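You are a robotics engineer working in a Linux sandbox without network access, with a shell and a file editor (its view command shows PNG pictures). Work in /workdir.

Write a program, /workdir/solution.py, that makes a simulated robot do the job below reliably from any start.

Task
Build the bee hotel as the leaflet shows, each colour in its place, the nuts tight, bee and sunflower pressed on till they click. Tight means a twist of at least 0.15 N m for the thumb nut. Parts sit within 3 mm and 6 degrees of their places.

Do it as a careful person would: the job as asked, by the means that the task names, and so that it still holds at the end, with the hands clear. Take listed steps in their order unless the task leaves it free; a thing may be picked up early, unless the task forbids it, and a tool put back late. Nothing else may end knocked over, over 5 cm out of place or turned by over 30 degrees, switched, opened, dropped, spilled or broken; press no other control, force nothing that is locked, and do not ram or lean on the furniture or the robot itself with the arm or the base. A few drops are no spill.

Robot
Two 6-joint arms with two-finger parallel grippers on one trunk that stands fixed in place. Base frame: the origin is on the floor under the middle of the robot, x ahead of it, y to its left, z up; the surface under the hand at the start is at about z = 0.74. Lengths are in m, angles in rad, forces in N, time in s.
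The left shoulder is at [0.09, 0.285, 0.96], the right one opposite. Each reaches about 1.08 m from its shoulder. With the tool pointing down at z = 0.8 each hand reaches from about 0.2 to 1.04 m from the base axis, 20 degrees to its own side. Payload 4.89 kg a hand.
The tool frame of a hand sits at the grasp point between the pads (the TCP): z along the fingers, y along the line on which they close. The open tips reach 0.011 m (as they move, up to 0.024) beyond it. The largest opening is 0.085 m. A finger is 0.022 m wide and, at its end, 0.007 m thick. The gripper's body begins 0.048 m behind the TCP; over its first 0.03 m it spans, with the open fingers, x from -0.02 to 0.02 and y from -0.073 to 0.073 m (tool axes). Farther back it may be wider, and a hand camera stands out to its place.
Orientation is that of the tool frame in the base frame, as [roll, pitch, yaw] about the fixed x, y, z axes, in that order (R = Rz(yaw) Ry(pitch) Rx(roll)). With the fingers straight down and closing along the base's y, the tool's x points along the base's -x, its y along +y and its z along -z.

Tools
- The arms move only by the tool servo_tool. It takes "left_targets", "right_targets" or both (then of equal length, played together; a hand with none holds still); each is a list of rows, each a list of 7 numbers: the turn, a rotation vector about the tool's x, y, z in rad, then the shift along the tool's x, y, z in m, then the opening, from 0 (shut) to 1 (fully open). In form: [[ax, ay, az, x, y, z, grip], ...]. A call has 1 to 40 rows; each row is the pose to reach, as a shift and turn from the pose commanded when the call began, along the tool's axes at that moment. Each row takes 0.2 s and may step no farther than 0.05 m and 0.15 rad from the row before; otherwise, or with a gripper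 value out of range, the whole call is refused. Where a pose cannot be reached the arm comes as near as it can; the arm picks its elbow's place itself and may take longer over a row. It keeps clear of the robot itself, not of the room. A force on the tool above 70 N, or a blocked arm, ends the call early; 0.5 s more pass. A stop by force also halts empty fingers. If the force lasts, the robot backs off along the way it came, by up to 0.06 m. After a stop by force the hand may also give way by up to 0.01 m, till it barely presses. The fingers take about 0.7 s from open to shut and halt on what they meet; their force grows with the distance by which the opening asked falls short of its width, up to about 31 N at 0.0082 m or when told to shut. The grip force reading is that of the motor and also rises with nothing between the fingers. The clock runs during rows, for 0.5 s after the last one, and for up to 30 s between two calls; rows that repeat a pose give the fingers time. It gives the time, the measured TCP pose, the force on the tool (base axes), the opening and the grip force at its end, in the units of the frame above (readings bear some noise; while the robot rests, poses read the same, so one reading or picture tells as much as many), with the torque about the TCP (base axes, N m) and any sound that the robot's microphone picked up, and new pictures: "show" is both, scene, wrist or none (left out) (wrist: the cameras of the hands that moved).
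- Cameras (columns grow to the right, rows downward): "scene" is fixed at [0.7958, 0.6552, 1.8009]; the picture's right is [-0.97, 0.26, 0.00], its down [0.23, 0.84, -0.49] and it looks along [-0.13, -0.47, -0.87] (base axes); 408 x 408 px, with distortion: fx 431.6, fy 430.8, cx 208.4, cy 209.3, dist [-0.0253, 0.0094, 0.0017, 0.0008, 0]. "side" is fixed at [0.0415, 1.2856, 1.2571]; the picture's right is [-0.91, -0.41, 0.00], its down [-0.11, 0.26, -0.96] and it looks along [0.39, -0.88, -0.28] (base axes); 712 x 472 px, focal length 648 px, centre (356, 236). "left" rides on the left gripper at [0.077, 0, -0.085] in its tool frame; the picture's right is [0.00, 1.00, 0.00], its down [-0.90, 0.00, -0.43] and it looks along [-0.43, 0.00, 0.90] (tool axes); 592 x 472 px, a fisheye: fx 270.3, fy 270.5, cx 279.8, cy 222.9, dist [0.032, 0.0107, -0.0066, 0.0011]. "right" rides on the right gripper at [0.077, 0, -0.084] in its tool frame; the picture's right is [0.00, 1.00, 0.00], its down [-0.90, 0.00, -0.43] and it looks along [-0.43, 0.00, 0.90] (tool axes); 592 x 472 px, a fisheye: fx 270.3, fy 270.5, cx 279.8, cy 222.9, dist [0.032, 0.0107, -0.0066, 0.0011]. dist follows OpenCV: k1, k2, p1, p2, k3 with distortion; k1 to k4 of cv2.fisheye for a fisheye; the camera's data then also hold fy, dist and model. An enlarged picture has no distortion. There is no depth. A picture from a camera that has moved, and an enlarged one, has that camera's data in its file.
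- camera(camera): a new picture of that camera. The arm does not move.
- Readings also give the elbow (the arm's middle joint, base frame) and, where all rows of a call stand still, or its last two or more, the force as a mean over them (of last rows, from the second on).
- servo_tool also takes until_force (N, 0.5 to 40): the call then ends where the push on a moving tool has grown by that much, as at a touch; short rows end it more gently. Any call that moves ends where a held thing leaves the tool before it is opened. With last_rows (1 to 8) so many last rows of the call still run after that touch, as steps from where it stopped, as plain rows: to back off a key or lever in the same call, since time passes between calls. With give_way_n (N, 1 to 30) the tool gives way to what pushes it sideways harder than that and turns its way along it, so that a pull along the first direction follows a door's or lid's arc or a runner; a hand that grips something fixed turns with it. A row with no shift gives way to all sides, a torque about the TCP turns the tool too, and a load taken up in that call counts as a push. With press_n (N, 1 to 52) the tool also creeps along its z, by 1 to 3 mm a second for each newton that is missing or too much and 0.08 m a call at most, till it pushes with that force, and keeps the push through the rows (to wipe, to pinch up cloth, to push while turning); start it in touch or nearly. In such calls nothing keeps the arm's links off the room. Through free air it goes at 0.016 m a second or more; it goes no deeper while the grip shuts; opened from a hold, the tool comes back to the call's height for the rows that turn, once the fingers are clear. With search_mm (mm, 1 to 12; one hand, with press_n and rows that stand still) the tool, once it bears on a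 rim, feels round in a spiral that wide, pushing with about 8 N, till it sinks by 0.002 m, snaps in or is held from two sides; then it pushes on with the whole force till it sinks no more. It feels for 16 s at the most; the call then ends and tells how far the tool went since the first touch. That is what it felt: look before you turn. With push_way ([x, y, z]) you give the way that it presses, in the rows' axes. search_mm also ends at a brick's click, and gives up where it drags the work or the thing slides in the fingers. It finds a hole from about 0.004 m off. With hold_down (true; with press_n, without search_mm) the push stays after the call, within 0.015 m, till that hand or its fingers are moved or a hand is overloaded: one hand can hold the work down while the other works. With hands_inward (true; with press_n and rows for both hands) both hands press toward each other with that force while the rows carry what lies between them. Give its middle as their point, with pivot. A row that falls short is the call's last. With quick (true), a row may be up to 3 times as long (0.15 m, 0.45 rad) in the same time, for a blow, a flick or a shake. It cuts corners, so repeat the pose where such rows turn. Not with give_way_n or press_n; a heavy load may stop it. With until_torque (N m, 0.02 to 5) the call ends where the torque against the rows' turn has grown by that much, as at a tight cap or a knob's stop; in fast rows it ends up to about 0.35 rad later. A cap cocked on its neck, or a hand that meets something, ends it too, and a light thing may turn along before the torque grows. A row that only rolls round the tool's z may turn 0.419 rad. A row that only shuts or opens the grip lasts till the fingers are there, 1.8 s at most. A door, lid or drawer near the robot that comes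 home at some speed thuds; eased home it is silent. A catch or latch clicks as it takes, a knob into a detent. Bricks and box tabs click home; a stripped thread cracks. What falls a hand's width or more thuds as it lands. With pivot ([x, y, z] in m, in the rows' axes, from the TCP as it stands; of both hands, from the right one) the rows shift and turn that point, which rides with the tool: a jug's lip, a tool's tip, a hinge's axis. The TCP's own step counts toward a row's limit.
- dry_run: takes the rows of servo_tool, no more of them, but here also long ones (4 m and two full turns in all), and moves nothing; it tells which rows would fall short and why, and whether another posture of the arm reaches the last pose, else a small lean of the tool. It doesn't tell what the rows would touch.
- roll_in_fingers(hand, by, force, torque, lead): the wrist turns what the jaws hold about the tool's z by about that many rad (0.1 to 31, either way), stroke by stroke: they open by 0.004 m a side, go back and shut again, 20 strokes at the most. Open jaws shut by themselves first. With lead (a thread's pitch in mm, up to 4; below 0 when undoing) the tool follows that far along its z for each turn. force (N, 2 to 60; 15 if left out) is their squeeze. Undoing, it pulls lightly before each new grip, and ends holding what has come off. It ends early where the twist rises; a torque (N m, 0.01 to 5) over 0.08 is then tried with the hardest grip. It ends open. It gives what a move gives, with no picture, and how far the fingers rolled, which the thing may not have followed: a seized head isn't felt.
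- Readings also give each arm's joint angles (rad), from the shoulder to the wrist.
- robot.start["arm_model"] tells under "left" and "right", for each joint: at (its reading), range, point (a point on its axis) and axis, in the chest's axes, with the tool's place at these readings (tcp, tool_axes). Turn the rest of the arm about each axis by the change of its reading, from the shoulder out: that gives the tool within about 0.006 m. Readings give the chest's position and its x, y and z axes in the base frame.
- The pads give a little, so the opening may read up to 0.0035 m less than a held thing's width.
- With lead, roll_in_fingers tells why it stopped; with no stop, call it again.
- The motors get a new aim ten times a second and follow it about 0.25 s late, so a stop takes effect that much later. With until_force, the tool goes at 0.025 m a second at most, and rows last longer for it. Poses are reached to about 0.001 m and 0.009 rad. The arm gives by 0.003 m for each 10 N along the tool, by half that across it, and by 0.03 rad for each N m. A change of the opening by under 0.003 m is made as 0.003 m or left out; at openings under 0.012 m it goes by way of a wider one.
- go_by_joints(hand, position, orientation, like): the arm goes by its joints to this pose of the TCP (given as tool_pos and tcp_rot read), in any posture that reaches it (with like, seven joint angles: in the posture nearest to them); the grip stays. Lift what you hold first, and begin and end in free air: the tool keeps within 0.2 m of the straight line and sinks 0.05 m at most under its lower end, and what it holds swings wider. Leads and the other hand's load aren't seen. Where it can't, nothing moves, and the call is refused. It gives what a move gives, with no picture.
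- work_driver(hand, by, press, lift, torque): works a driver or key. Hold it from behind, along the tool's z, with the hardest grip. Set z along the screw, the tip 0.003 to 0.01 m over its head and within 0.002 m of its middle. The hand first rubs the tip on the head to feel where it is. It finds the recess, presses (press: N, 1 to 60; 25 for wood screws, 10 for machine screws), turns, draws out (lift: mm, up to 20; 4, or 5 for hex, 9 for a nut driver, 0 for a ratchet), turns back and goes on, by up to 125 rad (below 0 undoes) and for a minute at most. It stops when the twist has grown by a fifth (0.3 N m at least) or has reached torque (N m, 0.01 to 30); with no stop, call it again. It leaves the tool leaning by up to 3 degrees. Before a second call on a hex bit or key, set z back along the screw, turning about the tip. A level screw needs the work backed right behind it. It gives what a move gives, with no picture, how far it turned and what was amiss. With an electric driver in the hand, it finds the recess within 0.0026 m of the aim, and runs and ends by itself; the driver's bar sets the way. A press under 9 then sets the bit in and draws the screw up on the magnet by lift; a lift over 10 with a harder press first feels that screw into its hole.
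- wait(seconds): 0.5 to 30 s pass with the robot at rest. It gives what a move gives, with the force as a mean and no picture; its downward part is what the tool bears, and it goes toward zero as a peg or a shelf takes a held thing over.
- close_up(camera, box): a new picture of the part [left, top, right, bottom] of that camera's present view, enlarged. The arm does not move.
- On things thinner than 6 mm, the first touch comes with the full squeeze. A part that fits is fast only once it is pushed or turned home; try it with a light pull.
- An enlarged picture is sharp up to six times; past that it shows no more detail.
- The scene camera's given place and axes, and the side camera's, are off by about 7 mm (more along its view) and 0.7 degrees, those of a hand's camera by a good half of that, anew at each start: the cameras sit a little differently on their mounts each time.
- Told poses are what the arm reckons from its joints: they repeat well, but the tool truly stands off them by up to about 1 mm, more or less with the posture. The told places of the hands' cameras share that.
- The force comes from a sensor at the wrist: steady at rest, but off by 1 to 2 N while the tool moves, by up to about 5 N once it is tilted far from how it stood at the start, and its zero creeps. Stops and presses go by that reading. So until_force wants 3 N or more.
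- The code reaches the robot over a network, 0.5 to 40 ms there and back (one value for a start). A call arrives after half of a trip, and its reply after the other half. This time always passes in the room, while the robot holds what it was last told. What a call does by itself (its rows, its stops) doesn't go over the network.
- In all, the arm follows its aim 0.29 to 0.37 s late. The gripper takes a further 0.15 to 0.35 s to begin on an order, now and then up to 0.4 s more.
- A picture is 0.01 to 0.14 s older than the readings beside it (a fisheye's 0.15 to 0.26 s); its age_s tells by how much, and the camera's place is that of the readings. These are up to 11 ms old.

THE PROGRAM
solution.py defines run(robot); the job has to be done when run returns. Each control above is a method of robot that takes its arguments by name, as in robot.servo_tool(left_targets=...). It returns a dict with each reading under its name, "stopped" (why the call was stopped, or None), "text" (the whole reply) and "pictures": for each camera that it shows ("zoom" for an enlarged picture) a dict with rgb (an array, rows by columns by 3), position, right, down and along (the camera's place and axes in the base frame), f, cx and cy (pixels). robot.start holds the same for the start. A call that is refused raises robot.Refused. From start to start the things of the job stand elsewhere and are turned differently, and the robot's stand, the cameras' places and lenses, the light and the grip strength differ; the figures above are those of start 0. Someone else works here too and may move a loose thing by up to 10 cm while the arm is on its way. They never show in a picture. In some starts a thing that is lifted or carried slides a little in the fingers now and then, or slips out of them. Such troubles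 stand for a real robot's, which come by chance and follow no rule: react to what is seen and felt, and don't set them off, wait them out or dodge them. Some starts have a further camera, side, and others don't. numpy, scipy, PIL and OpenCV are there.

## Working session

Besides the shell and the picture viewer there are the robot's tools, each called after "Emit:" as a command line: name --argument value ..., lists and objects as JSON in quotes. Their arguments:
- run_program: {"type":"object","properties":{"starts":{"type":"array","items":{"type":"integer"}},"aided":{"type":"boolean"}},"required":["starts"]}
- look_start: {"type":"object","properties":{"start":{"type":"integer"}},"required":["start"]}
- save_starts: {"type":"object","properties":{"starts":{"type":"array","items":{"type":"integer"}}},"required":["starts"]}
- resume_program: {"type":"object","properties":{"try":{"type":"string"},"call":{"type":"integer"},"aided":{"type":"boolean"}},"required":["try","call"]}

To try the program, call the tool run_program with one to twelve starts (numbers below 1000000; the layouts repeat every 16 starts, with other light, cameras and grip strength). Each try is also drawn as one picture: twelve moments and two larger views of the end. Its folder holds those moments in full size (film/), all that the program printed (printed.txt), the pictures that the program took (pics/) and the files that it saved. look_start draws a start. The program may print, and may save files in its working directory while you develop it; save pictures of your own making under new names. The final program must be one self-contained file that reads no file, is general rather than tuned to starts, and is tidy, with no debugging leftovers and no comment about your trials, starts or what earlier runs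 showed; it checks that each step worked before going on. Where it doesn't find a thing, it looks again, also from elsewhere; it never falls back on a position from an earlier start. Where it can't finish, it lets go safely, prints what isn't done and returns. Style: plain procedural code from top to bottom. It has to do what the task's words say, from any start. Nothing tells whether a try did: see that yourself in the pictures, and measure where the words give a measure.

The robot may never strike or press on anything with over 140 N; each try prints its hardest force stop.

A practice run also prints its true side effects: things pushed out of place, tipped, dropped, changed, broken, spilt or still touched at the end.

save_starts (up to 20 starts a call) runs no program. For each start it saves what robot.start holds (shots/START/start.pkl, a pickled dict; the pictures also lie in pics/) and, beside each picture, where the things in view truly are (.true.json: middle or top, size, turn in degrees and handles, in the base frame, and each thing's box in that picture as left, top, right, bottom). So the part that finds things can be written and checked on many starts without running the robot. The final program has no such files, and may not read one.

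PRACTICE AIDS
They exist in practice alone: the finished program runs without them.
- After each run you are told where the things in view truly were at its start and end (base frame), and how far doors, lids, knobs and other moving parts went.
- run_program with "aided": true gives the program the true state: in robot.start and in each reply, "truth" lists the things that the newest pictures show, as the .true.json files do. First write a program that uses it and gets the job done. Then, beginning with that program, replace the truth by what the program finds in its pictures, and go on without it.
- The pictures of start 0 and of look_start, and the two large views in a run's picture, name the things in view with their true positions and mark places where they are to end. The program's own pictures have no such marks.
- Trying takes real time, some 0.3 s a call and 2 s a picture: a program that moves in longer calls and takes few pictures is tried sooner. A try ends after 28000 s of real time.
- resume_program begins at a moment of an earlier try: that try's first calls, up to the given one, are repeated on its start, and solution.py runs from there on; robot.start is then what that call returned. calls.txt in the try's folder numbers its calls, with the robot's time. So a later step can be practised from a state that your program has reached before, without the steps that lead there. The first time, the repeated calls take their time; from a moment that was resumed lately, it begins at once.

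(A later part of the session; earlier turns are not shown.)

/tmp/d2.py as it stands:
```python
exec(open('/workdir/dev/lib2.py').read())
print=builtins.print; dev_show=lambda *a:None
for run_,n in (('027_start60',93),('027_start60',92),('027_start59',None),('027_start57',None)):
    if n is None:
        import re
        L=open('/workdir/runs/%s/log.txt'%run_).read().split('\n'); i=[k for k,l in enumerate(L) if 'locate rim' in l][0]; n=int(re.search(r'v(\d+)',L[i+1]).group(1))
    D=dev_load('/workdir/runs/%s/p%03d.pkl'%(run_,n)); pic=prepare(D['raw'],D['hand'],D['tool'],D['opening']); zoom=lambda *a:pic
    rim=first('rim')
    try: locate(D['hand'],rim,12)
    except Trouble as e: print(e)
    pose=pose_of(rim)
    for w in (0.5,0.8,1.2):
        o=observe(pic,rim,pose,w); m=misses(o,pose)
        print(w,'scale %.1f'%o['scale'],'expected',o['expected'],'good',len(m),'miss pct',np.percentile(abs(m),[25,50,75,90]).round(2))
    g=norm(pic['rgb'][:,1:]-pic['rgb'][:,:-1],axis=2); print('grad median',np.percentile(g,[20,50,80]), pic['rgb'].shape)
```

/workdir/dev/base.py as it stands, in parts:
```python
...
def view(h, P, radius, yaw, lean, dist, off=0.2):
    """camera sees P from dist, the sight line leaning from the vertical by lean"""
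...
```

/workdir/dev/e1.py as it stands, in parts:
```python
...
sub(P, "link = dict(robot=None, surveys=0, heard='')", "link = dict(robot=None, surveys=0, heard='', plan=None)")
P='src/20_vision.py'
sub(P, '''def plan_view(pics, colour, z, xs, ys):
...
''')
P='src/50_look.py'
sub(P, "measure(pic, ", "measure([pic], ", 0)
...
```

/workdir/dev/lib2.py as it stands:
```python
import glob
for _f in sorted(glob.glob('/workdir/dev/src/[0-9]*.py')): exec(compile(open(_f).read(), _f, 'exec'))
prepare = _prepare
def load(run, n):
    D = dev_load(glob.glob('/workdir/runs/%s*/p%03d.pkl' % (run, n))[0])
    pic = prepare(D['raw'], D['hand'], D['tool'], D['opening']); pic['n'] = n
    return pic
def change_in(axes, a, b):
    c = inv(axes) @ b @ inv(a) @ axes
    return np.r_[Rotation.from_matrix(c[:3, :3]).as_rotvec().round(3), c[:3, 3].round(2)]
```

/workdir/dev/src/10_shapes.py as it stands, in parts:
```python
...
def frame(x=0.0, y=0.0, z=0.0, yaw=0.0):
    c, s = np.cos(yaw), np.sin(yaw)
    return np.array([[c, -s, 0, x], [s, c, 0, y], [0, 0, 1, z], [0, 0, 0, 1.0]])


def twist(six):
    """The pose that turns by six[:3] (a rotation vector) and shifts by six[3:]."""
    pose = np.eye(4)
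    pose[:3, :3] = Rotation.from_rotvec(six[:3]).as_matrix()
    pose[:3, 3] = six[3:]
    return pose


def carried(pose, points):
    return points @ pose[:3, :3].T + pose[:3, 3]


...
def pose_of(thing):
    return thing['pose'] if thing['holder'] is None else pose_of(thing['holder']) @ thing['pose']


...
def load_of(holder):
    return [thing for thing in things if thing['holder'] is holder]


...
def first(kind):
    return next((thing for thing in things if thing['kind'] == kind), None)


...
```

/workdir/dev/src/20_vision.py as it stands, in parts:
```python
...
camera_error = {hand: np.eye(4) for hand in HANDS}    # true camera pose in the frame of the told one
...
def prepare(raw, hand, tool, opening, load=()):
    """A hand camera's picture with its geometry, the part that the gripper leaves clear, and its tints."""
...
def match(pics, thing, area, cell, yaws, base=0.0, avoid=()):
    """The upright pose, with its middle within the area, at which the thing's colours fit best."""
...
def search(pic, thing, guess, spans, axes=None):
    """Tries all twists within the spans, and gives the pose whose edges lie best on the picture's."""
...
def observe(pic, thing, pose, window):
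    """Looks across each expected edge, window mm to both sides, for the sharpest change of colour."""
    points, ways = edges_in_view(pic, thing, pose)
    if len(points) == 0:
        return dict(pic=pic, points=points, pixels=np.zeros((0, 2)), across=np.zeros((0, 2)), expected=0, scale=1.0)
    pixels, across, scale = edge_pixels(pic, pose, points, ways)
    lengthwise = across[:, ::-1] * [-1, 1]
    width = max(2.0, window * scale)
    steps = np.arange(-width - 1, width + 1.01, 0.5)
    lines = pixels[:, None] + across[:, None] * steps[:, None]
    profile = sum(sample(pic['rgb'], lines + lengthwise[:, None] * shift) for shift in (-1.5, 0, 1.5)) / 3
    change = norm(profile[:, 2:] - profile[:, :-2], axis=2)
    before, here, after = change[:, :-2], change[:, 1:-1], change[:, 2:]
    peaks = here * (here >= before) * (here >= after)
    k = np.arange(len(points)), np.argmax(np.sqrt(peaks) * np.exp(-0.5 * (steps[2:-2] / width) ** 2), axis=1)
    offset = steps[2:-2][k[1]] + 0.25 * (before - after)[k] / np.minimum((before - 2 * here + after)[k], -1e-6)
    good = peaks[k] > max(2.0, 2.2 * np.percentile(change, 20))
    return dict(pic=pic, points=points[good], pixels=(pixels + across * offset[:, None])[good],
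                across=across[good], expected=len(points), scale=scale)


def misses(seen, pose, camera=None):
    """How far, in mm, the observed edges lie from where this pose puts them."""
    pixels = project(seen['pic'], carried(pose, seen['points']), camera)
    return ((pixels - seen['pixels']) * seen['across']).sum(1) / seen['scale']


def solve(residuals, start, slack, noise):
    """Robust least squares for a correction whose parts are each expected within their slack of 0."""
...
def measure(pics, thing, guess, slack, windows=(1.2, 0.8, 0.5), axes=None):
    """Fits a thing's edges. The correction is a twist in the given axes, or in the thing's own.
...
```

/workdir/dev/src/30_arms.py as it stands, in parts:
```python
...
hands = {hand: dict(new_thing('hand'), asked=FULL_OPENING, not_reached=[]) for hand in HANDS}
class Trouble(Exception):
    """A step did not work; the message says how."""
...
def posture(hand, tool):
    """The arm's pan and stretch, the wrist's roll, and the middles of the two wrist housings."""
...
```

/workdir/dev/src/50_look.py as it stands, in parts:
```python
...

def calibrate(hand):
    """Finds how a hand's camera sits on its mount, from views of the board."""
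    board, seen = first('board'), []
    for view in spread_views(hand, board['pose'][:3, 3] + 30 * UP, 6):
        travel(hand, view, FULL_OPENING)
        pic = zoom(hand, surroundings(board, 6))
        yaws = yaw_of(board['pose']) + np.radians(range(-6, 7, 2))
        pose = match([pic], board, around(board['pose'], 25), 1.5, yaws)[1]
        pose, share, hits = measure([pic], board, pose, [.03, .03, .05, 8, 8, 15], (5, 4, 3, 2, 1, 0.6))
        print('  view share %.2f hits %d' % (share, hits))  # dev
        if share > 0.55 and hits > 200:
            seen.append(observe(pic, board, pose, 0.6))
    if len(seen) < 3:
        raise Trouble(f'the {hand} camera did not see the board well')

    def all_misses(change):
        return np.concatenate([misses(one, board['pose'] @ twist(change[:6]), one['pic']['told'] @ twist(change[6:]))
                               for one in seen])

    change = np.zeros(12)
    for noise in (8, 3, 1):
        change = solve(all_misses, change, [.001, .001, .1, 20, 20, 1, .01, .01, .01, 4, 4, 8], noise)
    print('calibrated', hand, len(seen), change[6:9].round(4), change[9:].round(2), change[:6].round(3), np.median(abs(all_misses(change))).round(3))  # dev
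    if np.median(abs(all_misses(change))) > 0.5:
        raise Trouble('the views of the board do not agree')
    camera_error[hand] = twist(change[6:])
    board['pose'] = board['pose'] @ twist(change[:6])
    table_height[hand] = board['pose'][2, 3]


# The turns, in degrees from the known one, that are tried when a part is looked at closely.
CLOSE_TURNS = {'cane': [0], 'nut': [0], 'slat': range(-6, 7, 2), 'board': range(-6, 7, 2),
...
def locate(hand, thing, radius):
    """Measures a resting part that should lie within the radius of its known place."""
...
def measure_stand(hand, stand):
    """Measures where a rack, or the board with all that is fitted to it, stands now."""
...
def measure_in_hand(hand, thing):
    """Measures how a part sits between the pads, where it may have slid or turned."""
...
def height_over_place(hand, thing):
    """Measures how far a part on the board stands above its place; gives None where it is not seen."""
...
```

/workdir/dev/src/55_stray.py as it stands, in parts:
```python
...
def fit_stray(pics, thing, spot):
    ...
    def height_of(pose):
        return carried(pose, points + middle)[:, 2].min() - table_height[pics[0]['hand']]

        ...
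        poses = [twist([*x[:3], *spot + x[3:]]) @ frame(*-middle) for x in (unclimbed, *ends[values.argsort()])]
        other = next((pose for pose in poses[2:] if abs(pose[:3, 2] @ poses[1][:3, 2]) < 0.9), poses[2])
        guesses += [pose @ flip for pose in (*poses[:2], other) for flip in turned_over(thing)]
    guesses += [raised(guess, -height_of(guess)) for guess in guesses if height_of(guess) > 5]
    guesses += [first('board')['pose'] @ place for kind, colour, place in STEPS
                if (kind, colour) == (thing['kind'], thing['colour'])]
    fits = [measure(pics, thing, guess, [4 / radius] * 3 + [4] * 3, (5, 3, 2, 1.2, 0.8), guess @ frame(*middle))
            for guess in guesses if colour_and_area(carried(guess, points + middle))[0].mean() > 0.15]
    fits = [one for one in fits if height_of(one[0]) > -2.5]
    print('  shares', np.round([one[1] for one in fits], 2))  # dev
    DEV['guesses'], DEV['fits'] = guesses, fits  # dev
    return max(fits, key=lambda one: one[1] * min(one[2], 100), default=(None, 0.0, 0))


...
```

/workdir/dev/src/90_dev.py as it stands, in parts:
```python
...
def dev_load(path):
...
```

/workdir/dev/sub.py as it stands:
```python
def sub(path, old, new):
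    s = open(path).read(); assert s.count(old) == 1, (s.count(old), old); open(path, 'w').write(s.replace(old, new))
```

```bash
cd /workdir/runs; python3 - <<'E'
import cv2, numpy as np
a=[cv2.imread('/workdir/runs/027_start61/x%03d.jpg'%n) for n in (143,150,174,204)]
cv2.imwrite('/tmp/a.jpg', cv2.resize(np.vstack(a),None,fx=.8,fy=.8,interpolation=cv2.INTER_AREA))
E
grep -n -E "view share|calibrated" 027_start61/log.txt; grep -E "hotel share" 027_start61/log.txt | awk '{print $3,$5,$6,$7,$8,$9}' | head -30 | tr '\n' ';'
```

```text
4:  view share 0.85 hits 552
5:  view share 0.95 hits 608
6:  view share 0.90 hits 553
7:  view share 0.93 hits 567
8:  view share 0.87 hits 534
9:  view share 0.89 hits 552
10:calibrated right 6 [ 0.0008 -0.0021 -0.002 ] [-2.82 -1.43 -5.05] [-0.001  0.001 -0.046  0.257  1.734 -1.057] 0.109
11:  view share 0.97 hits 599
12:  view share 0.91 hits 526
13:  view share 0.95 hits 589
14:  view share 0.96 hits 600
15:  view share 0.90 hits 539
16:  view share 0.92 hits 577
17:calibrated left 6 [ 0.0038 -0.0001 -0.0044] [ 0.95 -4.43  3.13] [-0.002  0.     0.001  0.086 -2.421  1.858] 0.349
0.99 529 [ 0.93 2.56 -0.48];1.00 440 [-3.41 0.23 -0.97] 0.06;0.93 388 [ 0.15 0.2 -0.36];0.89 624 [ 3.59 -0.02 1.12];0.94 461 [-0.15 -0.09 0.06] 0.02;0.84 601 [ 0.18 -0.39 -0.13];0.89 658 [0.15 0.19 0.04] -0.04;0.85 715 [-3.43 0.28 -1.12] 0.07;0.89 747 [ 3.32 -0.39 1.18];0.87 776 [-3. 0.34 -1.13] 0.16;0.86 754 [-0.39 -0.08 0.04] -0.17;0.79 634 [ 0.09 -0.12 -0.15];0.86 666 [0.24 0.26 0.19] -0.01;0.84 386 [-0.05 -0.11 0.05] -0.06;0.94 317 [-0.26 -0.19 0.67] -0.13;0.82 657 [-0.09 0.84 -0.54] 0.08;0.83 658 [-0.07 -0.35 -0.17] 0.07;0.85 298 [-1.23 1.96 -1.46] 0.42;0.93 461 [ 0.01 0.12 -0.25];0.93 467 [ 0.57 -0.44 0.01];0.90 395 [-0.52 -0.03 0.24] 0.13;0.93 571 [ 0.39 -0.18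 0.02];0.92 564 [ 0.12 -0.56 -0.2;0.96 324 [ 0.61 -0.38 -0.1;0.95 311 [-0.17 0.14 0.02] -0.03;0.95 305 [ 0.11 0.02 -0.05];0.95 303 [-0.19 0.09 -0.06] 0.02;0.88 336 [-0.38 -0.29 0.43] 0.17;
```

View /tmp/a.jpg

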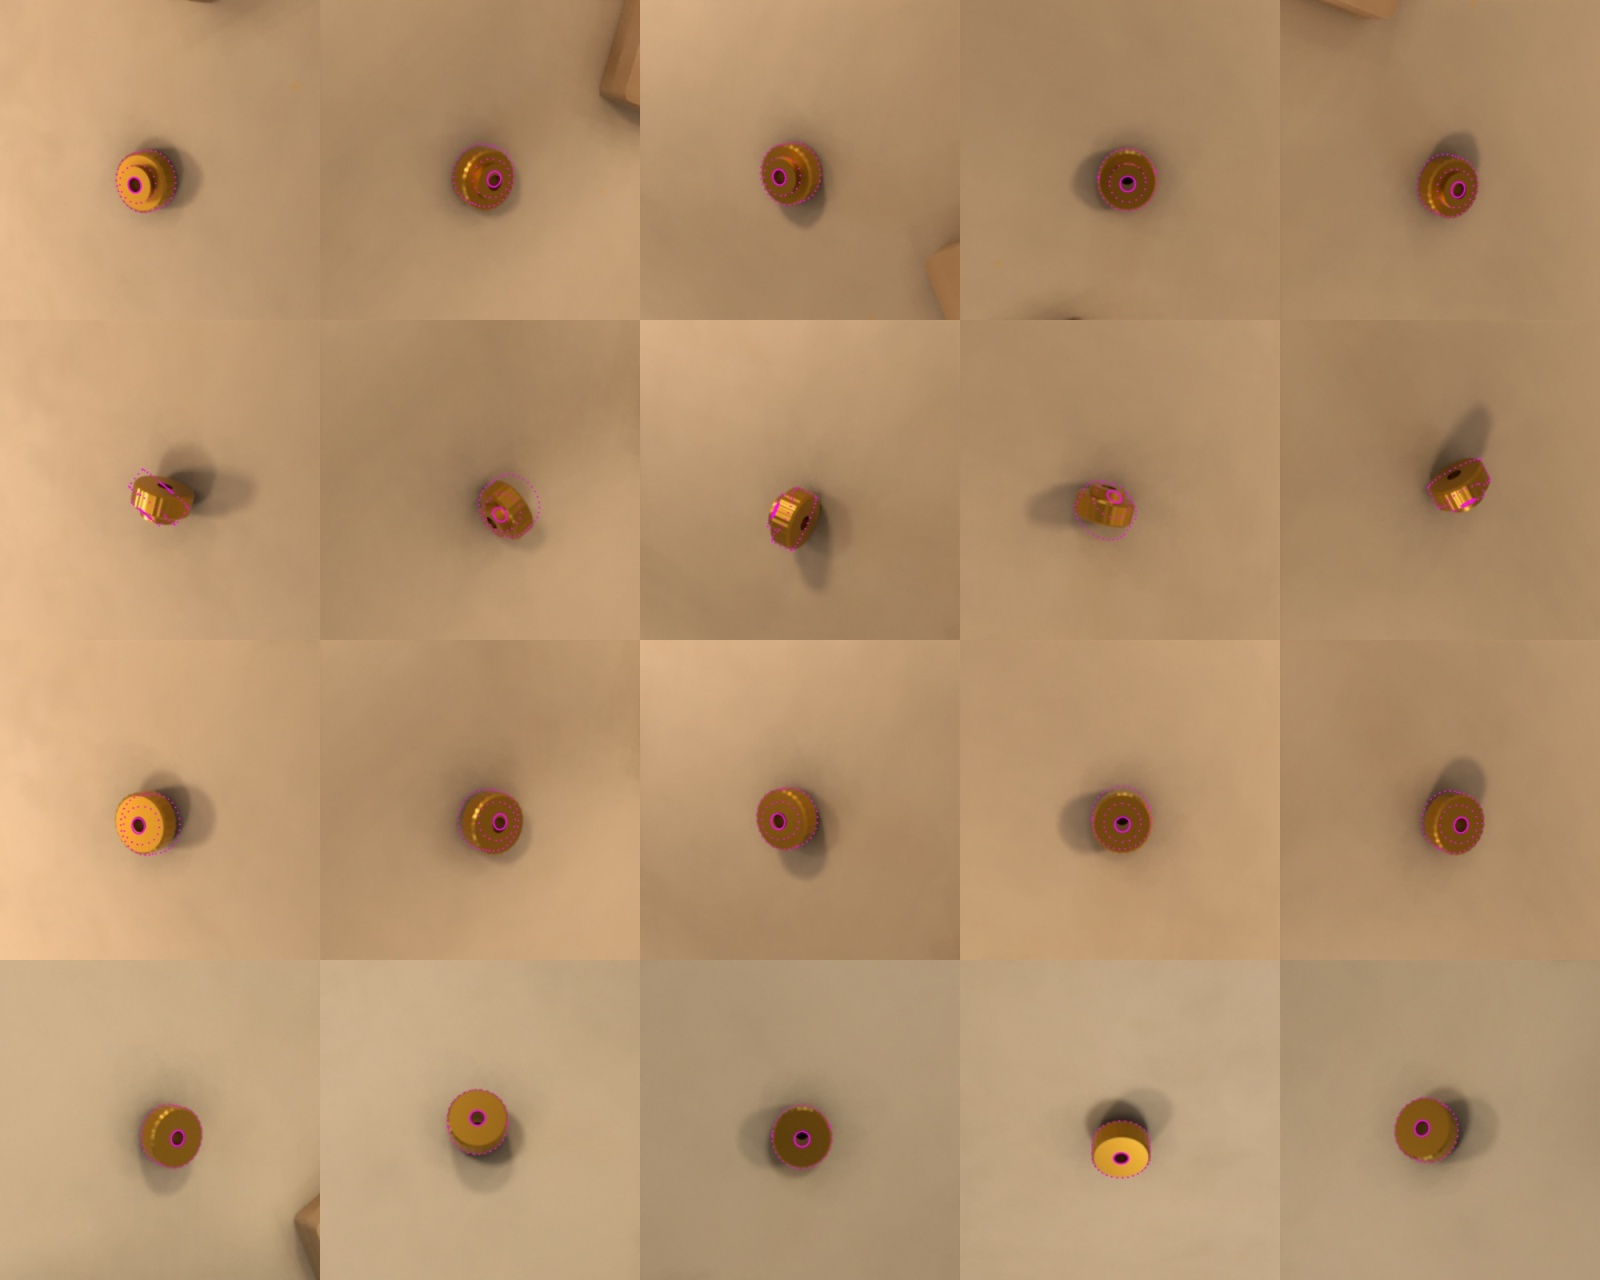

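```bash
cd /workdir/dev; cat > /tmp/e.py <<'E'
exec(open('/workdir/dev/sub.py').read())
S='/workdir/dev/src/'
sub(S+'20_vision.py', "    steps = np.arange(-width - 1, width + 1.01, 0.5)\n", "    steps = np.arange(-max(width, 7) - 1, max(width, 7) + 1.01, 0.5)\n")
sub(S+'20_vision.py', "    peaks = here * (here >= before) * (here >= after)\n", "    peaks = here * (here >= before) * (here >= after) * (abs(steps[2:-2]) <= width)\n")
E
python3 /tmp/e.py; python3 /tmp/d2.py | grep locate; cat > cal.py <<'E'
exec(open('/workdir/dev/lib2.py').read())
import sys
print=builtins.print
def redo(run_, hand, verbose=True):
    ns=range(15,21) if hand=='right' else range(21,27)
    Ds=[pickle.load(open('/workdir/runs/%s/p%03d.pkl'%(run_,n),'rb')) for n in ns]
    assert all(D['hand']==hand for D in Ds), [D['hand'] for D in Ds]
    dev_load('/workdir/runs/%s/p%03d.pkl'%(run_,ns[0]))
    it=iter(Ds); g=globals()
    g['spread_views']=lambda *a: Ds; g['travel']=lambda *a: None
    def zoom_(h,p):
        D=next(it); pic=prepare(D['raw'],D['hand'],D['tool'],D['opening']); pics.append(pic); return pic
    pics=[]; g['zoom']=zoom_
    calibrate(hand)
    board=first('board')
    for pic in pics:
        o=observe(pic,board,board['pose'],1.5); m=misses(o,board['pose'])
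        pose,share,hits=measure([pic],board,board['pose'],[0,0,0,3,3,3],(2,1,.6))
        pan,st,roll,_=posture(hand,pic['tool'])
        print('   median %.2f'%np.median(abs(m)), 'shift', (pose-board['pose'])[:3,3].round(2), 'tool', pic['tool'][:3,3].round(), 'z', pic['tool'][:3,2].round(2), 'stretch %.0f roll %.2f'%(st,roll), 'cam in tool', (inv(pic['tool'])@pic['told'])[:3,3].round(2))
if __name__=='__main__':
    for a in sys.argv[1:]:
        for h in ('left',): redo(a,h)
E
python3 cal.py 027_start61 024_start45 027_start56
```

```text
  shares [0.9 0.9]  locate rim score 0.82 share 0.90 hits 255 [0.32 0.54 0.31] 0.0
  shares [0.95 0.95]  locate rim score 0.80 share 0.95 hits 264 [ 2.4  -1.43  0.37] -177.2
  shares [0.9 0.9]  locate rim score 0.79 share 0.90 hits 241 [4.05 0.09 0.01] -61.9
  shares [0.93 0.92]  locate rim score 0.80 share 0.93 hits 265 [ 0.68 -1.73  0.59] -122.9
  view share 0.97 hits 603
  view share 0.97 hits 562
  view share 1.00 hits 616
  view share 0.99 hits 616
  view share 0.98 hits 591
  view share 1.00 hits 621
calibrated left 6 [ 0.0041  0.0018 -0.0051] [ 0.5  -4.35  3.19] [-0.003  0.     0.002  0.084 -2.461  1.855] 0.364
   median 0.43 shift [-0.67  0.02  0.87] tool [770. -35. 929.] z [ 0.37 -0.37 -0.85] stretch 632 roll -1.95 cam in tool [ 78.07   0.14 -83.42]
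   median 0.32 shift [-0.12 -0.12 -0.75] tool [856. -10. 939.] z [-0.   -0.52 -0.85] stretch 763 roll -1.33 cam in tool [ 77.62   1.22 -84.16]
   median 0.30 shift [-0.35  0.04  1.12] tool [ 760. -111.  927.] z [ 0.52 -0.   -0.86] stretch 694 roll -1.06 cam in tool [ 77.09   0.51 -83.25]
   median 0.43 shift [-0.15 -0.3  -1.18] tool [881.  12. 927.] z [ 0.   -0.52 -0.85] stretch 775 roll 0.20 cam in tool [ 75.54   0.85 -83.9 ]
   median 0.30 shift [-0.21  0.21  0.91] tool [775. -68. 935.] z [ 0.52  0.   -0.85] stretch 678 roll 1.24 cam in tool [ 75.91  -0.03 -83.06]
   median 0.43 shift [ 0.58 -0.51 -1.11] tool [856.  -8. 939.] z [-0.   -0.3  -0.95] stretch 788 roll 1.85 cam in tool [ 76.36  -1.42 -83.73]
  view share 0.99 hits 599
  view share 0.97 hits 574
  view share 1.00 hits 618
  view share 0.96 hits 601
  view share 1.00 hits 598
  view share 1.00 hits 621
calibrated left 6 [-0.0017 -0.0027  0.0085] [-0.69  3.52  4.78] [-0.    -0.001 -0.001  0.558 -0.256 -0.692] 0.117
   median 0.11 shift [ 0.15 -0.   -0.15] tool [770. -34. 928.] z [ 0.37 -0.37 -0.85] stretch 633 roll -1.96 cam in tool [ 78.07  -0.81 -84.04]
   median 0.11 shift [-0.13  0.11  0.17] tool [856. -10. 940.] z [ 0.   -0.53 -0.85] stretch 761 roll -1.33 cam in tool [ 78.31   0.66 -84.65]
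   median 0.13 shift [ 0.02 -0.1   0.2 ] tool [ 759. -110.  927.] z [ 0.52  0.   -0.85] stretch 692 roll -1.07 cam in tool [ 78.11   0.4  -83.82]
   median 0.09 shift [-0.05  0.04 -0.12] tool [881.  12. 927.] z [-0.   -0.52 -0.85] stretch 777 roll 0.20 cam in tool [ 76.16   1.2  -84.18]
   median 0.13 shift [ 0.11 -0.14 -0.15] tool [774. -68. 936.] z [ 0.52 -0.   -0.85] stretch 678 roll 1.24 cam in tool [ 76.13   0.84 -83.61]
   median 0.12 shift [0.01 0.18 0.1 ] tool [855.  -6. 939.] z [ 0.   -0.3  -0.96] stretch 787 roll 1.85 cam in tool [ 75.87  -0.95 -84.19]
  view share 0.99 hits 649
  view share 1.00 hits 634
  view share 1.00 hits 609
  view share 1.00 hits 622
  view share 1.00 hits 621
  view share 1.00 hits 645
calibrated left 6 [ 0.0077  0.0082 -0.0013] [ 0.06  4.32 -6.41] [-0.    -0.002  0.007 -0.492  1.416  0.112] 0.139
   median 0.19 shift [-0.14  0.15 -0.38] tool [ 678. -135.  918.] z [ 0.37  0.37 -0.85] stretch 739 roll -2.43 cam in tool [ 77.55   0.07 -83.47]
   median 0.12 shift [ 0.2  -0.08 -0.05] tool [684. -18. 928.] z [ 0.37 -0.37 -0.85] stretch 551 roll -1.93 cam in tool [ 78.37  -0.11 -83.38]
   median 0.13 shift [0.11 0.07 0.26] tool [786.  13. 936.] z [ 0.   -0.52 -0.85] stretch 689 roll -0.56 cam in tool [ 76.59   1.65 -84.08]
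   median 0.22 shift [-0.13  0.12 -0.35] tool [ 719. -155.  927.] z [ 0.37  0.37 -0.85] stretch 784 roll -0.09 cam in tool [ 76.29   0.29 -83.43]
   median 0.07 shift [ 0.05  0.06 -0.09] tool [787. -51. 954.] z [-0. -0. -1.] stretch 793 roll 1.20 cam in tool [ 75.78  -0.72 -83.5 ]
   median 0.12 shift [0.15 0.15 0.53] tool [751.  43. 918.] z [ 0.   -0.52 -0.85] stretch 642 roll 2.55 cam in tool [ 77.14  -1.39 -84.3 ]
```

```bash
cd /workdir/dev; cp src/50_look.py /tmp/50_old.py; cat > /tmp/e.py <<'E'
exec(open('/workdir/dev/sub.py').read())
S='/workdir/dev/src/'
sub(S+'50_look.py', '''    def all_misses(change):
        return np.concatenate([misses(one, board['pose'] @ twist(change[:6]), one['pic']['told'] @ twist(change[6:]))
                               for one in seen])

    change = np.zeros(12)
    for noise in (8, 3, 1):
        change = solve(all_misses, change, [.001, .001, .1, 20, 20, 1, .01, .01, .01, 4, 4, 8], noise)
    print('calibrated', hand, len(seen), change[6:9].round(4), change[9:].round(2), change[:6].round(3), np.median(abs(all_misses(change))).round(3))  # dev
    if np.median(abs(all_misses(change))) > 0.5:
        raise Trouble('the views of the board do not agree')
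    camera_error[hand] = twist(change[6:])
''', '''    def all_misses(change):
        """The change holds twists of the board and of the camera, and the arm's own error in each view."""
        return np.concatenate([misses(one, frame(*shift) @ board['pose'] @ twist(change[:6]),
                                      one['pic']['told'] @ twist(change[6:12]))
                               for one, shift in zip(seen, change[12:].reshape(-1, 3))])

    slack = [.001, .001, .1, 20, 20, 1, .01, .01, .01, 4, 4, 8] + [0.4] * 3 * len(seen)
    change = np.zeros(len(slack))
    for noise in (8, 3, 1):
        change = solve(all_misses, change, slack, noise)
    print('calibrated', hand, len(seen), change[6:9].round(4), change[9:12].round(2), change[:6].round(3), np.median(abs(all_misses(change))).round(3), abs(change[12:]).max().round(2))  # dev
    if np.median(abs(all_misses(change))) > 0.4 or abs(change[12:]).max() > 2.2:
        raise Trouble('the views of the board do not agree')
    camera_error[hand] = twist(change[6:12])
''')
E
python3 /tmp/e.py; cat > cal2.py <<'E'
exec(open('/workdir/dev/lib2.py').read())
import sys, re
if sys.argv[1]=='old':
    s=open('/tmp/50_old.py').read(); exec(s[s.index('def calibrate'):s.index('# The turns, in degrees')])
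TRUE={0:(478,-15,99),2:None,3:(542,-41,85),6:(733,-133,-88),7:(831,-141,-90),8:(782,-69,-93),9:(725,-151,115),10:(751,-45,-90),11:(734,-152,75),12:(746,-93,-15),13:(843,-85,87)}
for d in sorted(glob.glob('/workdir/runs/02[4567]_*')):
    run_=d.split('/')[-1]; T=TRUE.get(int(run_.split('start')[1])%16)
    if not T: continue
    out=[]; msgs=[]
    print=lambda *a,**k: msgs.append(a) if a[0]=='calibrated' else None
    dev_load('%s/p015.pkl'%d)
    for hand,ns in (('right',range(15,21)),('left',range(21,27))):
        Ds=[pickle.load(open('%s/p%03d.pkl'%(d,n),'rb')) for n in ns]; it=iter(Ds)
        spread_views=lambda *a: Ds; travel=lambda *a: None
        def zoom(h,p):
            D=next(it); return prepare(D['raw'],D['hand'],D['tool'],D['opening'])
        calibrate(hand); b=first('board')['pose']; c=carried(b,np.array([0,12.8,0]))
        out.append('%s err %5.1f %5.1f z %.1f cam %s res %.2f %s'%(hand[0],c[0]-T[0],c[1]-T[1],c[2],camera_error[hand][:3,3].round(1),msgs[-1][6],msgs[-1][7:] and msgs[-1][7]))
    builtins.print(run_,' | '.join(out),flush=True)
E
(timeout 570 python3 cal2.py old > /tmp/c1.txt 2>&1 &); timeout 570 python3 cal2.py new > /tmp/c2.txt 2>&1; cat /tmp/c1.txt; echo; cat /tmp/c2.txt
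```

```text
024_start41 r err   0.3   0.8 z 739.3 cam [-0.5  1.  -1.8] res 0.11 () | l err   0.4   1.0 z 739.0 cam [ 0.3 -0.3 -5.8] res 0.08 ()
024_start43 r err   0.2   0.2 z 738.8 cam [-2.7 -0.7 -0.7] res 0.11 () | l err   1.1   1.8 z 739.2 cam [-5.8 -3.1  6.8] res 0.10 ()
024_start45 r err   0.1   0.4 z 739.3 cam [ 0.4 -0.3 -3. ] res 0.10 () | l err   0.4   0.9 z 738.6 cam [-0.7  3.5  4.8] res 0.12 ()
024_start51 r err  -0.1   0.7 z 739.9 cam [ 0.1 -3.4 -3.1] res 0.15 () | l err  -0.3   1.6 z 739.1 cam [ 0.8  2.3 -5. ] res 0.17 ()
025_start0 r err  -0.1  -0.3 z 739.0 cam [ 2.5  3.6 11.7] res 0.09 () | l err  -2.0  -0.6 z 739.1 cam [3.5 1.  6.4] res 0.09 ()
025_start7 r err   0.4   0.5 z 738.6 cam [-5.1 -0.4 -4.3] res 0.13 () | l err   1.7   0.2 z 739.1 cam [ 1.1  2.1 -6.3] res 0.11 ()
026_start0 r err  -0.1  -0.3 z 739.0 cam [ 2.7  3.5 11.7] res 0.08 () | l err  -2.1  -0.6 z 739.1 cam [3.5 1.1 6.4] res 0.11 ()
026_start12 r err   0.4   0.6 z 739.2 cam [-1.1  1.4 -4.1] res 0.12 () | l err   1.4  -0.5 z 739.0 cam [ 1.  -1.8 -4.4] res 0.12 ()
026_start3 r err  -0.0  -0.5 z 739.1 cam [ 3.1 -4.1  6.2] res 0.09 () | l err   0.0   1.1 z 738.1 cam [ 1.7  2.4 -0.9] res 0.14 ()
026_start7 r err   0.3   0.4 z 739.0 cam [-5.4 -0.2 -4.7] res 0.11 () | l err   1.7   0.1 z 738.8 cam [ 1.3  2.1 -5.9] res 0.13 ()
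027_start54 r err  -0.6   0.3 z 739.0 cam [-0.5  0.2  3.7] res 0.09 () | l err  -1.7  -1.3 z 738.4 cam [3.1 1.1 3.8] res 0.11 ()
027_start55 r err  -0.0   0.1 z 739.2 cam [ 1.9 -2.7  4.5] res 0.09 () | l err   1.0  -0.6 z 739.2 cam [-2.4 -0.7 -5.1] res 0.11 ()
027_start56 r err  -0.1  -0.3 z 739.1 cam [ 1.1  1.6 -5.6] res 0.09 () | l err   1.4   0.2 z 739.2 cam [ 0.1  4.3 -6.4] res 0.14 ()
027_start57 r err   1.0  -0.2 z 739.5 cam [-2.3  0.1  1.3] res 0.16 () | l err  -0.2   0.6 z 739.1 cam [-0.6 -0.4 -5.2] res 0.13 ()
027_start58 r err  -0.9   0.5 z 738.7 cam [ 1.5 -3.3  0.5] res 0.11 () | l err  -0.2   0.9 z 739.3 cam [-0.1 -2.  -3.8] res 0.12 ()
027_start59 r err   1.0  -0.2 z 739.2 cam [ 1.5  3.5 -2. ] res 0.11 () | l err   0.4  -0.7 z 739.5 cam [ 0.3 -2.5 -2.6] res 0.10 ()
027_start60 r err   0.4   0.9 z 738.9 cam [-1.3 -5.7 10.1] res 0.14 () | l err   0.5   0.2 z 738.8 cam [  2.1  -0.  -10.7] res 0.10 ()
027_start61 r err   0.5  -0.2 z 738.9 cam [-2.8 -1.5 -5. ] res 0.12 () | l err   2.9  -0.2 z 740.8 cam [ 0.5 -4.4  3.2] res 0.36 ()

024_start41 r err   0.4   0.8 z 739.4 cam [-0.4  1.  -1.9] res 0.07 0.28 | l err   0.4   0.9 z 739.0 cam [ 0.3 -0.3 -5.9] res 0.07 0.14
024_start43 r err   0.2   0.2 z 739.0 cam [-2.5 -0.7 -0.8] res 0.07 0.22 | l err   1.1   1.8 z 739.2 cam [-5.6 -3.1  6.8] res 0.06 0.24
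024_start45 r err   0.1   0.3 z 739.4 cam [ 0.3 -0.1 -3. ] res 0.07 0.18 | l err   0.3   0.9 z 738.7 cam [-0.8  3.6  4.6] res 0.06 0.19
024_start51 r err  -0.0   0.6 z 739.9 cam [ 0.  -3.3 -3.1] res 0.07 0.28 | l err  -0.3   1.5 z 739.1 cam [ 0.6  2.3 -5. ] res 0.08 0.61
025_start0 r err  -0.1  -0.4 z 739.1 cam [ 2.4  3.6 11.6] res 0.07 0.25 | l err  -2.0  -0.6 z 739.1 cam [3.5 1.1 6.4] res 0.07 0.42
025_start7 r err   0.3   0.5 z 738.9 cam [-5.4 -0.3 -4.5] res 0.07 0.33 | l err   1.7   0.2 z 739.0 cam [ 1.   2.1 -6.3] res 0.06 0.36
026_start0 r err  -0.0  -0.3 z 739.1 cam [ 2.6  3.6 11.6] res 0.07 0.16 | l err  -2.0  -0.6 z 739.2 cam [3.5 1.1 6.4] res 0.07 0.33
026_start12 r err   0.4   0.6 z 739.3 cam [-1.2  1.5 -4.1] res 0.07 0.26 | l err   1.3  -0.5 z 739.1 cam [ 1.  -1.8 -4.5] res 0.07 0.25
026_start3 r err  -0.0  -0.5 z 739.2 cam [ 3.1 -4.1  6.1] res 0.07 0.15 | l err  -0.0   1.0 z 738.3 cam [ 1.4  2.4 -1. ] res 0.07 0.42
026_start7 r err   0.3   0.4 z 739.1 cam [-5.4 -0.1 -4.8] res 0.07 0.2 | l err   1.7   0.1 z 738.9 cam [ 1.1  2.  -6. ] res 0.06 0.37
027_start54 r err  -0.6   0.2 z 739.1 cam [-0.3  0.3  3.6] res 0.07 0.31 | l err  -1.8  -1.3 z 738.5 cam [3.1 1.3 3.7] res 0.07 0.26
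027_start55 r err  -0.1   0.1 z 739.3 cam [ 1.9 -2.6  4.3] res 0.06 0.22 | l err   1.0  -0.6 z 739.2 cam [-2.6 -0.7 -5.1] res 0.07 0.28
027_start56 r err  -0.1  -0.3 z 739.2 cam [ 1.   1.7 -5.7] res 0.07 0.13 | l err   1.4   0.2 z 739.2 cam [ 0.1  4.2 -6.4] res 0.07 0.41
027_start57 r err   0.9  -0.1 z 739.5 cam [-1.9 -0.   1.2] res 0.07 0.53 | l err  -0.2   0.6 z 739.2 cam [-0.3 -0.4 -5.2] res 0.07 0.32
027_start58 r err  -0.9   0.4 z 738.9 cam [ 1.6 -3.2  0.5] res 0.07 0.34 | l err  -0.2   0.8 z 739.2 cam [ 0.1 -2.  -3.7] res 0.06 0.23
027_start59 r err   0.9  -0.2 z 739.3 cam [ 1.2  3.5 -2.1] res 0.08 0.19 | l err   0.3  -0.8 z 739.5 cam [ 0.1 -2.6 -2.6] res 0.07 0.15
027_start60 r err   0.3   0.8 z 739.0 cam [-1.3 -5.4 10. ] res 0.07 0.39 | l err   0.4   0.2 z 738.9 cam [  1.9   0.  -10.7] res 0.06 0.19
027_start61 r err   0.5  -0.1 z 739.1 cam [-2.6 -1.3 -5.1] res 0.09 0.3 | l err   2.9  -0.4 z 740.4 cam [-0.4 -4.9  3.4] res 0.11 0.93
```

```bash
cd /workdir/dev; cat > /tmp/e.py <<'E'
exec(open('/workdir/dev/sub.py').read())
S='/workdir/dev/src/'
sub(S+'55_stray.py', "    fits = [one for one in fits if height_of(one[0]) > -2.5]\n", "    fits = [(pose, share - 0.06 * max(0.0, -1.5 - height_of(pose)), hits) for pose, share, hits in fits]\n")
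E
python3 /tmp/e.py; cat > reg.py <<'E'
import sys, re, time
exec(open('/workdir/dev/lib2.py').read())
dev_show = lambda *a: None
mode, pat, kinds = sys.argv[1], sys.argv[2], sys.argv[3]
for f in sorted(glob.glob('/workdir/runs/%s*/log.txt' % pat)):
    run_ = f.split('/')[-2]; L = open(f).read().split('\n'); kind = None
    for i, l in enumerate(L):
        if l.startswith(('pick', 'pinch')): kind = re.search('cane|slat|rim|nut|sunflower|bee|board', l).group(0)
        if (' ' + mode + ' ') in l and 'share' in l and '(v' in L[i + 1] and re.match(kinds, kind or ''):
            n = int(re.search(r'v(\d+)', L[i + 1]).group(1))
            D = dev_load('/workdir/runs/%s/p%03d.pkl' % (run_, n)); pic = prepare(D['raw'], D['hand'], D['tool'], D['opening'])
            zoom = lambda *a: pic
            tip = carried(D['tool'], np.array([0, 0, 50.]))
            cands = [t for t in things if t['kind'] == kind and not t['done']]
            if mode == 'fitted': cands = [t for t in cands if t['holder'] is first('board')]
            if mode == 'in hand': cands = load_of(hands[D['hand']])
            thing = first('board') if mode == 'hotel' else min(cands, key=lambda t: norm(pose_of(t)[:2, 3] - tip[:2]))
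            out = []; print = lambda *a, **k: out.append(' '.join(map(str, a)))
            try:
                if mode == 'locate': locate(D['hand'], thing, 12 if '(v' not in L[i - 1] else 4)
                elif mode == 'fitted': height_over_place(D['hand'], thing)
                elif mode == 'hotel': measure_stand(D['hand'], thing)
                else: measure_in_hand(D['hand'], thing)
            except Trouble as e: out.append('FAIL')
            builtins.print(run_, n, kind, 'old', re.search(r'share (\d\S+)', l).group(1), '|', ' '.join(out), flush=True)
E
(for m in locate; do python3 reg.py $m '02[47]' '.' > /tmp/g_locate.txt 2>&1; done &) ; (for m in "in hand" fitted hotel; do python3 reg.py "$m" '02[47]' '.' > "/tmp/g_${m// /}.txt" 2>&1; done; echo done > /tmp/g_done) ; wc -l /tmp/g_*
```

```text
     1 /tmp/g_done
   337 /tmp/g_fitted.txt
   406 /tmp/g_hotel.txt
   345 /tmp/g_inhand.txt
   696 /tmp/g_locate.txt
  1785 total
```

```bash
cd /workdir/dev; pgrep -f reg.py; cat > gstat.py <<'E'
import re, collections, numpy as np
for m in ('locate','inhand','fitted','hotel'):
    D=collections.defaultdict(list); low=[]
    for l in open('/tmp/g_%s.txt'%m):
        a=l.split(); 
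        try: new=float(re.findall(r'share (\d\S+)', l.split('|')[1])[-1])
        except Exception: print('??',l[:200]); continue
        sc=re.search(r'score (\S+)',l); old=float(a[4])
        if new<0.78 or 'FAIL' in l or (sc and float(sc.group(1))<0.42 and a[2]!='bee'): low.append(l.strip()[:170])
        else: D[a[2]].append((old,new,float(sc.group(1)) if sc else 0))
    print('==',m)
    for k,v in D.items(): v=np.array(v); print('  ',k,len(v),'old min/mean',v[:,0].min(),v[:,0].mean().round(2),'new',v[:,1].min(),v[:,1].mean().round(2),'score',np.percentile(v[:,2],[0,5,50]).round(2))
    print('\n'.join(low))
E
python3 gstat.py
```

```text
== locate
   cane 234 old min/mean 0.86 0.99 new 0.87 0.99 score [0.73 0.86 0.88]
   slat 195 old min/mean 0.82 0.99 new 0.94 1.0 score [0.94 0.98 0.99]
   rim 68 old min/mean 0.42 0.73 new 0.84 0.92 score [0.62 0.64 0.8 ]
   nut 113 old min/mean 0.94 0.99 new 0.94 0.99 score [0.84 1.   1.  ]
   sunflower 39 old min/mean 0.92 0.94 new 0.92 0.94 score [0.91 0.93 1.  ]
   bee 34 old min/mean 0.81 0.9 new 0.8 0.91 score [0.87 0.88 0.96]
   board 4 old min/mean 0.96 0.98 new 0.99 0.99 score [0.62 0.62 0.7 ]
024_start43 70 slat old 0.64 |   shares [0.7  0.68]   locate yellow slat score 1.00 share 0.70 hits 51 [ 2.18 -0.22  0.01] -2.3
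024_start45 236 nut old 0.71 |   shares [0.73 0.7 ]   locate nut score 1.00 share 0.73 hits 51 [-1.71 -0.51  3.56] 0.0
024_start45 237 nut old 0.56 |   shares [0.54 0.54]   locate nut score 1.00 share 0.54 hits 38 [-0.81 -0.29 -0.02] 0.0
024_start46 117 nut old 0.00 |   shares [0.   0.11]   locate nut score 0.00 share 0.11 hits 8 [-0.49 -0.8  -0.03] 0.0 FAIL
024_start51 113 rim old 0.08 |   shares [0.07 0.04]   locate rim score 0.06 share 0.07 hits 15 [-0.52 -7.94  0.38] -4.3 FAIL
024_start53 92 rim old 0.07 |   shares [0.05 0.07]   locate rim score 0.02 share 0.07 hits 19 [3.31 0.2  0.97] 4.3 FAIL
027_start56 130 sunflower old 0.00 |   shares [0. 0.]   locate sunflower score 0.00 share 0.00 hits 0 [-3.18 -6.77 -0.03] -18.0 FAIL
027_start58 138 bee old 0.00 |   shares [0. 0. 0.]   locate bee score 0.04 share 0.00 hits 0 [-4.52 -3.45  0.01] -21.6 FAIL
027_start59 144 rim old 0.68 |   shares [0.76 0.77]   locate rim score 0.79 share 0.77 hits 219 [ 0.58  0.54 -0.09] -60.0
== inhand
   cane 115 old min/mean 0.8 0.98 new 0.82 0.98 score [0. 0. 0.]
   slat 104 old min/mean 0.85 0.98 new 0.88 1.0 score [0. 0. 0.]
   rim 16 old min/mean 0.77 0.88 new 0.85 0.93 score [0. 0. 0.]
   nut 66 old min/mean 0.86 0.99 new 0.85 0.98 score [0. 0. 0.]
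   sunflower 25 old min/mean 0.95 1.0 new 0.95 1.0 score [0. 0. 0.]
   bee 13 old min/mean 0.85 0.93 new 0.85 0.94 score [0. 0. 0.]
024_start45 238 nut old 0.71 |   in hand share 0.71 hits 37 [-3.86  0.01  0.25] [-0.0001 -0.1215 -0.    ]
024_start45 240 nut old 0.75 |   in hand share 0.75 hits 41 [-4.7 -0.2  6. ] [-0.0002 -0.1539  0.0001]
024_start45 282 nut old 0.70 |   in hand share 0.65 hits 34 [-1.95  0.03 -2.34] [-0.0001 -0.0049 -0.    ]   in hand share 0.70 hits 39 [-8.8   0.01  5.38] [ 0.0002 -0.237
027_start54 132 bee old 0.70 |   in hand share 0.68 hits 36 [-0.82 -0.62  0.55] [ 0.0008 -0.0188 -0.0025]   in hand share 0.70 hits 35 [ 1.97 -0.62 -4.19] [ 0.0009 -0.115
027_start61 152 nut old 0.70 |   in hand share 0.66 hits 43 [-6.02  1.03 -3.68] [ 0.0001 -0.1282 -0.0004]   in hand share 0.71 hits 49 [-12.67   1.07   2.12] [-0.0002 -0.
027_start61 235 bee old 0.76 |   in hand share 0.76 hits 38 [-0.98  0.06  0.25] [-0.0003 -0.0036  0.0006]
== fitted
   cane 112 old min/mean 0.94 1.0 new 0.96 1.0 score [0. 0. 0.]
   slat 96 old min/mean 0.85 0.99 new 0.94 1.0 score [0. 0. 0.]
   rim 15 old min/mean 0.66 0.83 new 0.81 0.88 score [0. 0. 0.]
   nut 85 old min/mean 0.86 0.94 new 0.86 0.94 score [0. 0. 0.]
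   sunflower 14 old min/mean 0.93 0.96 new 0.94 0.97 score [0. 0. 0.]
   bee 13 old min/mean 0.8 0.87 new 0.8 0.87 score [0. 0. 0.]
024_start45 243 nut old 0.37 |   fitted share 0.39 hits 27 [-1.78  1.34  3.5 ] [0.39 0.22]
027_start54 134 bee old 0.67 |   fitted share 0.69 hits 44 [-0.26  0.16 -0.9 ] [0.69 0.69]
== hotel
   cane 113 old min/mean 0.84 0.97 new 0.91 0.98 score [0. 0. 0.]
   slat 102 old min/mean 0.79 0.9 new 0.84 0.93 score [0. 0. 0.]
   rim 15 old min/mean 0.83 0.89 new 0.86 0.91 score [0. 0. 0.]
   nut 136 old min/mean 0.79 0.92 new 0.81 0.93 score [0. 0. 0.]
   sunflower 25 old min/mean 0.92 0.96 new 0.93 0.97 score [0. 0. 0.]
   bee 14 old min/mean 0.86 0.93 new 0.89 0.94 score [0. 0. 0.]
027_start59 130 rim old 0.65 |   hotel share 0.66 hits 555 [1.8  1.81 0.08] 0.18 [0.0023 0.0044]
```

```bash
cd /workdir/runs; sed -n '/^pick bee/,$p' 027_start54/log.txt | cut -c1-150; python3 - <<'E'
import cv2, numpy as np
a=[cv2.resize(cv2.imread('/workdir/runs/'+f),(500,500)) for f in ('027_start54/v132.jpg','027_start54/v134.jpg','027_start61/v235.jpg')]
cv2.imwrite('/tmp/a.jpg', np.hstack(a))
E
```

```text
pick bee right 0.0 4.8 True [ 778. -302.]
  shares [0.94 0.94 0.4 ]  locate bee score 0.99 share 0.94 hits 75 [0.65 1.16 0.61] 9.2
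      (v130 call 511)
  shares [0.82 0.84 0.4 ]  locate bee score 0.88 share 0.84 hits 67 [ 0.13  0.1  -0.04] -0.7
      (v131 call 513)
  shut 18.9 36.4 [-0.2  0.4  0.4] [-0.59 -0.16  0.2 ]
  in hand share 0.70 hits 37 [-0.82 -0.63  0.66] [ 0.0005 -0.0255 -0.0022]
  in hand share 0.70 hits 35 [ 1.97 -0.62 -4.19] [ 0.0009 -0.1153 -0.0013]
      (v132 call 518)
  hotel share 0.90 hits 367 [-0.73 -0.14 -0.13] -0.22 [0.0023 0.0001]
      (v133 call 519)
  lowered False [-0.89 -0.2   9.93] [0.1 0.8 0.1]
  lowered False [0.65 0.12 0.02] [-1.   1.1  4.3]
    [call 522] heard: snap
  fitted share 0.67 hits 43 [-0.23  0.21 -0.84] [0.67 0.67]
      (v134 call 525)
The bee hotel is built.
```

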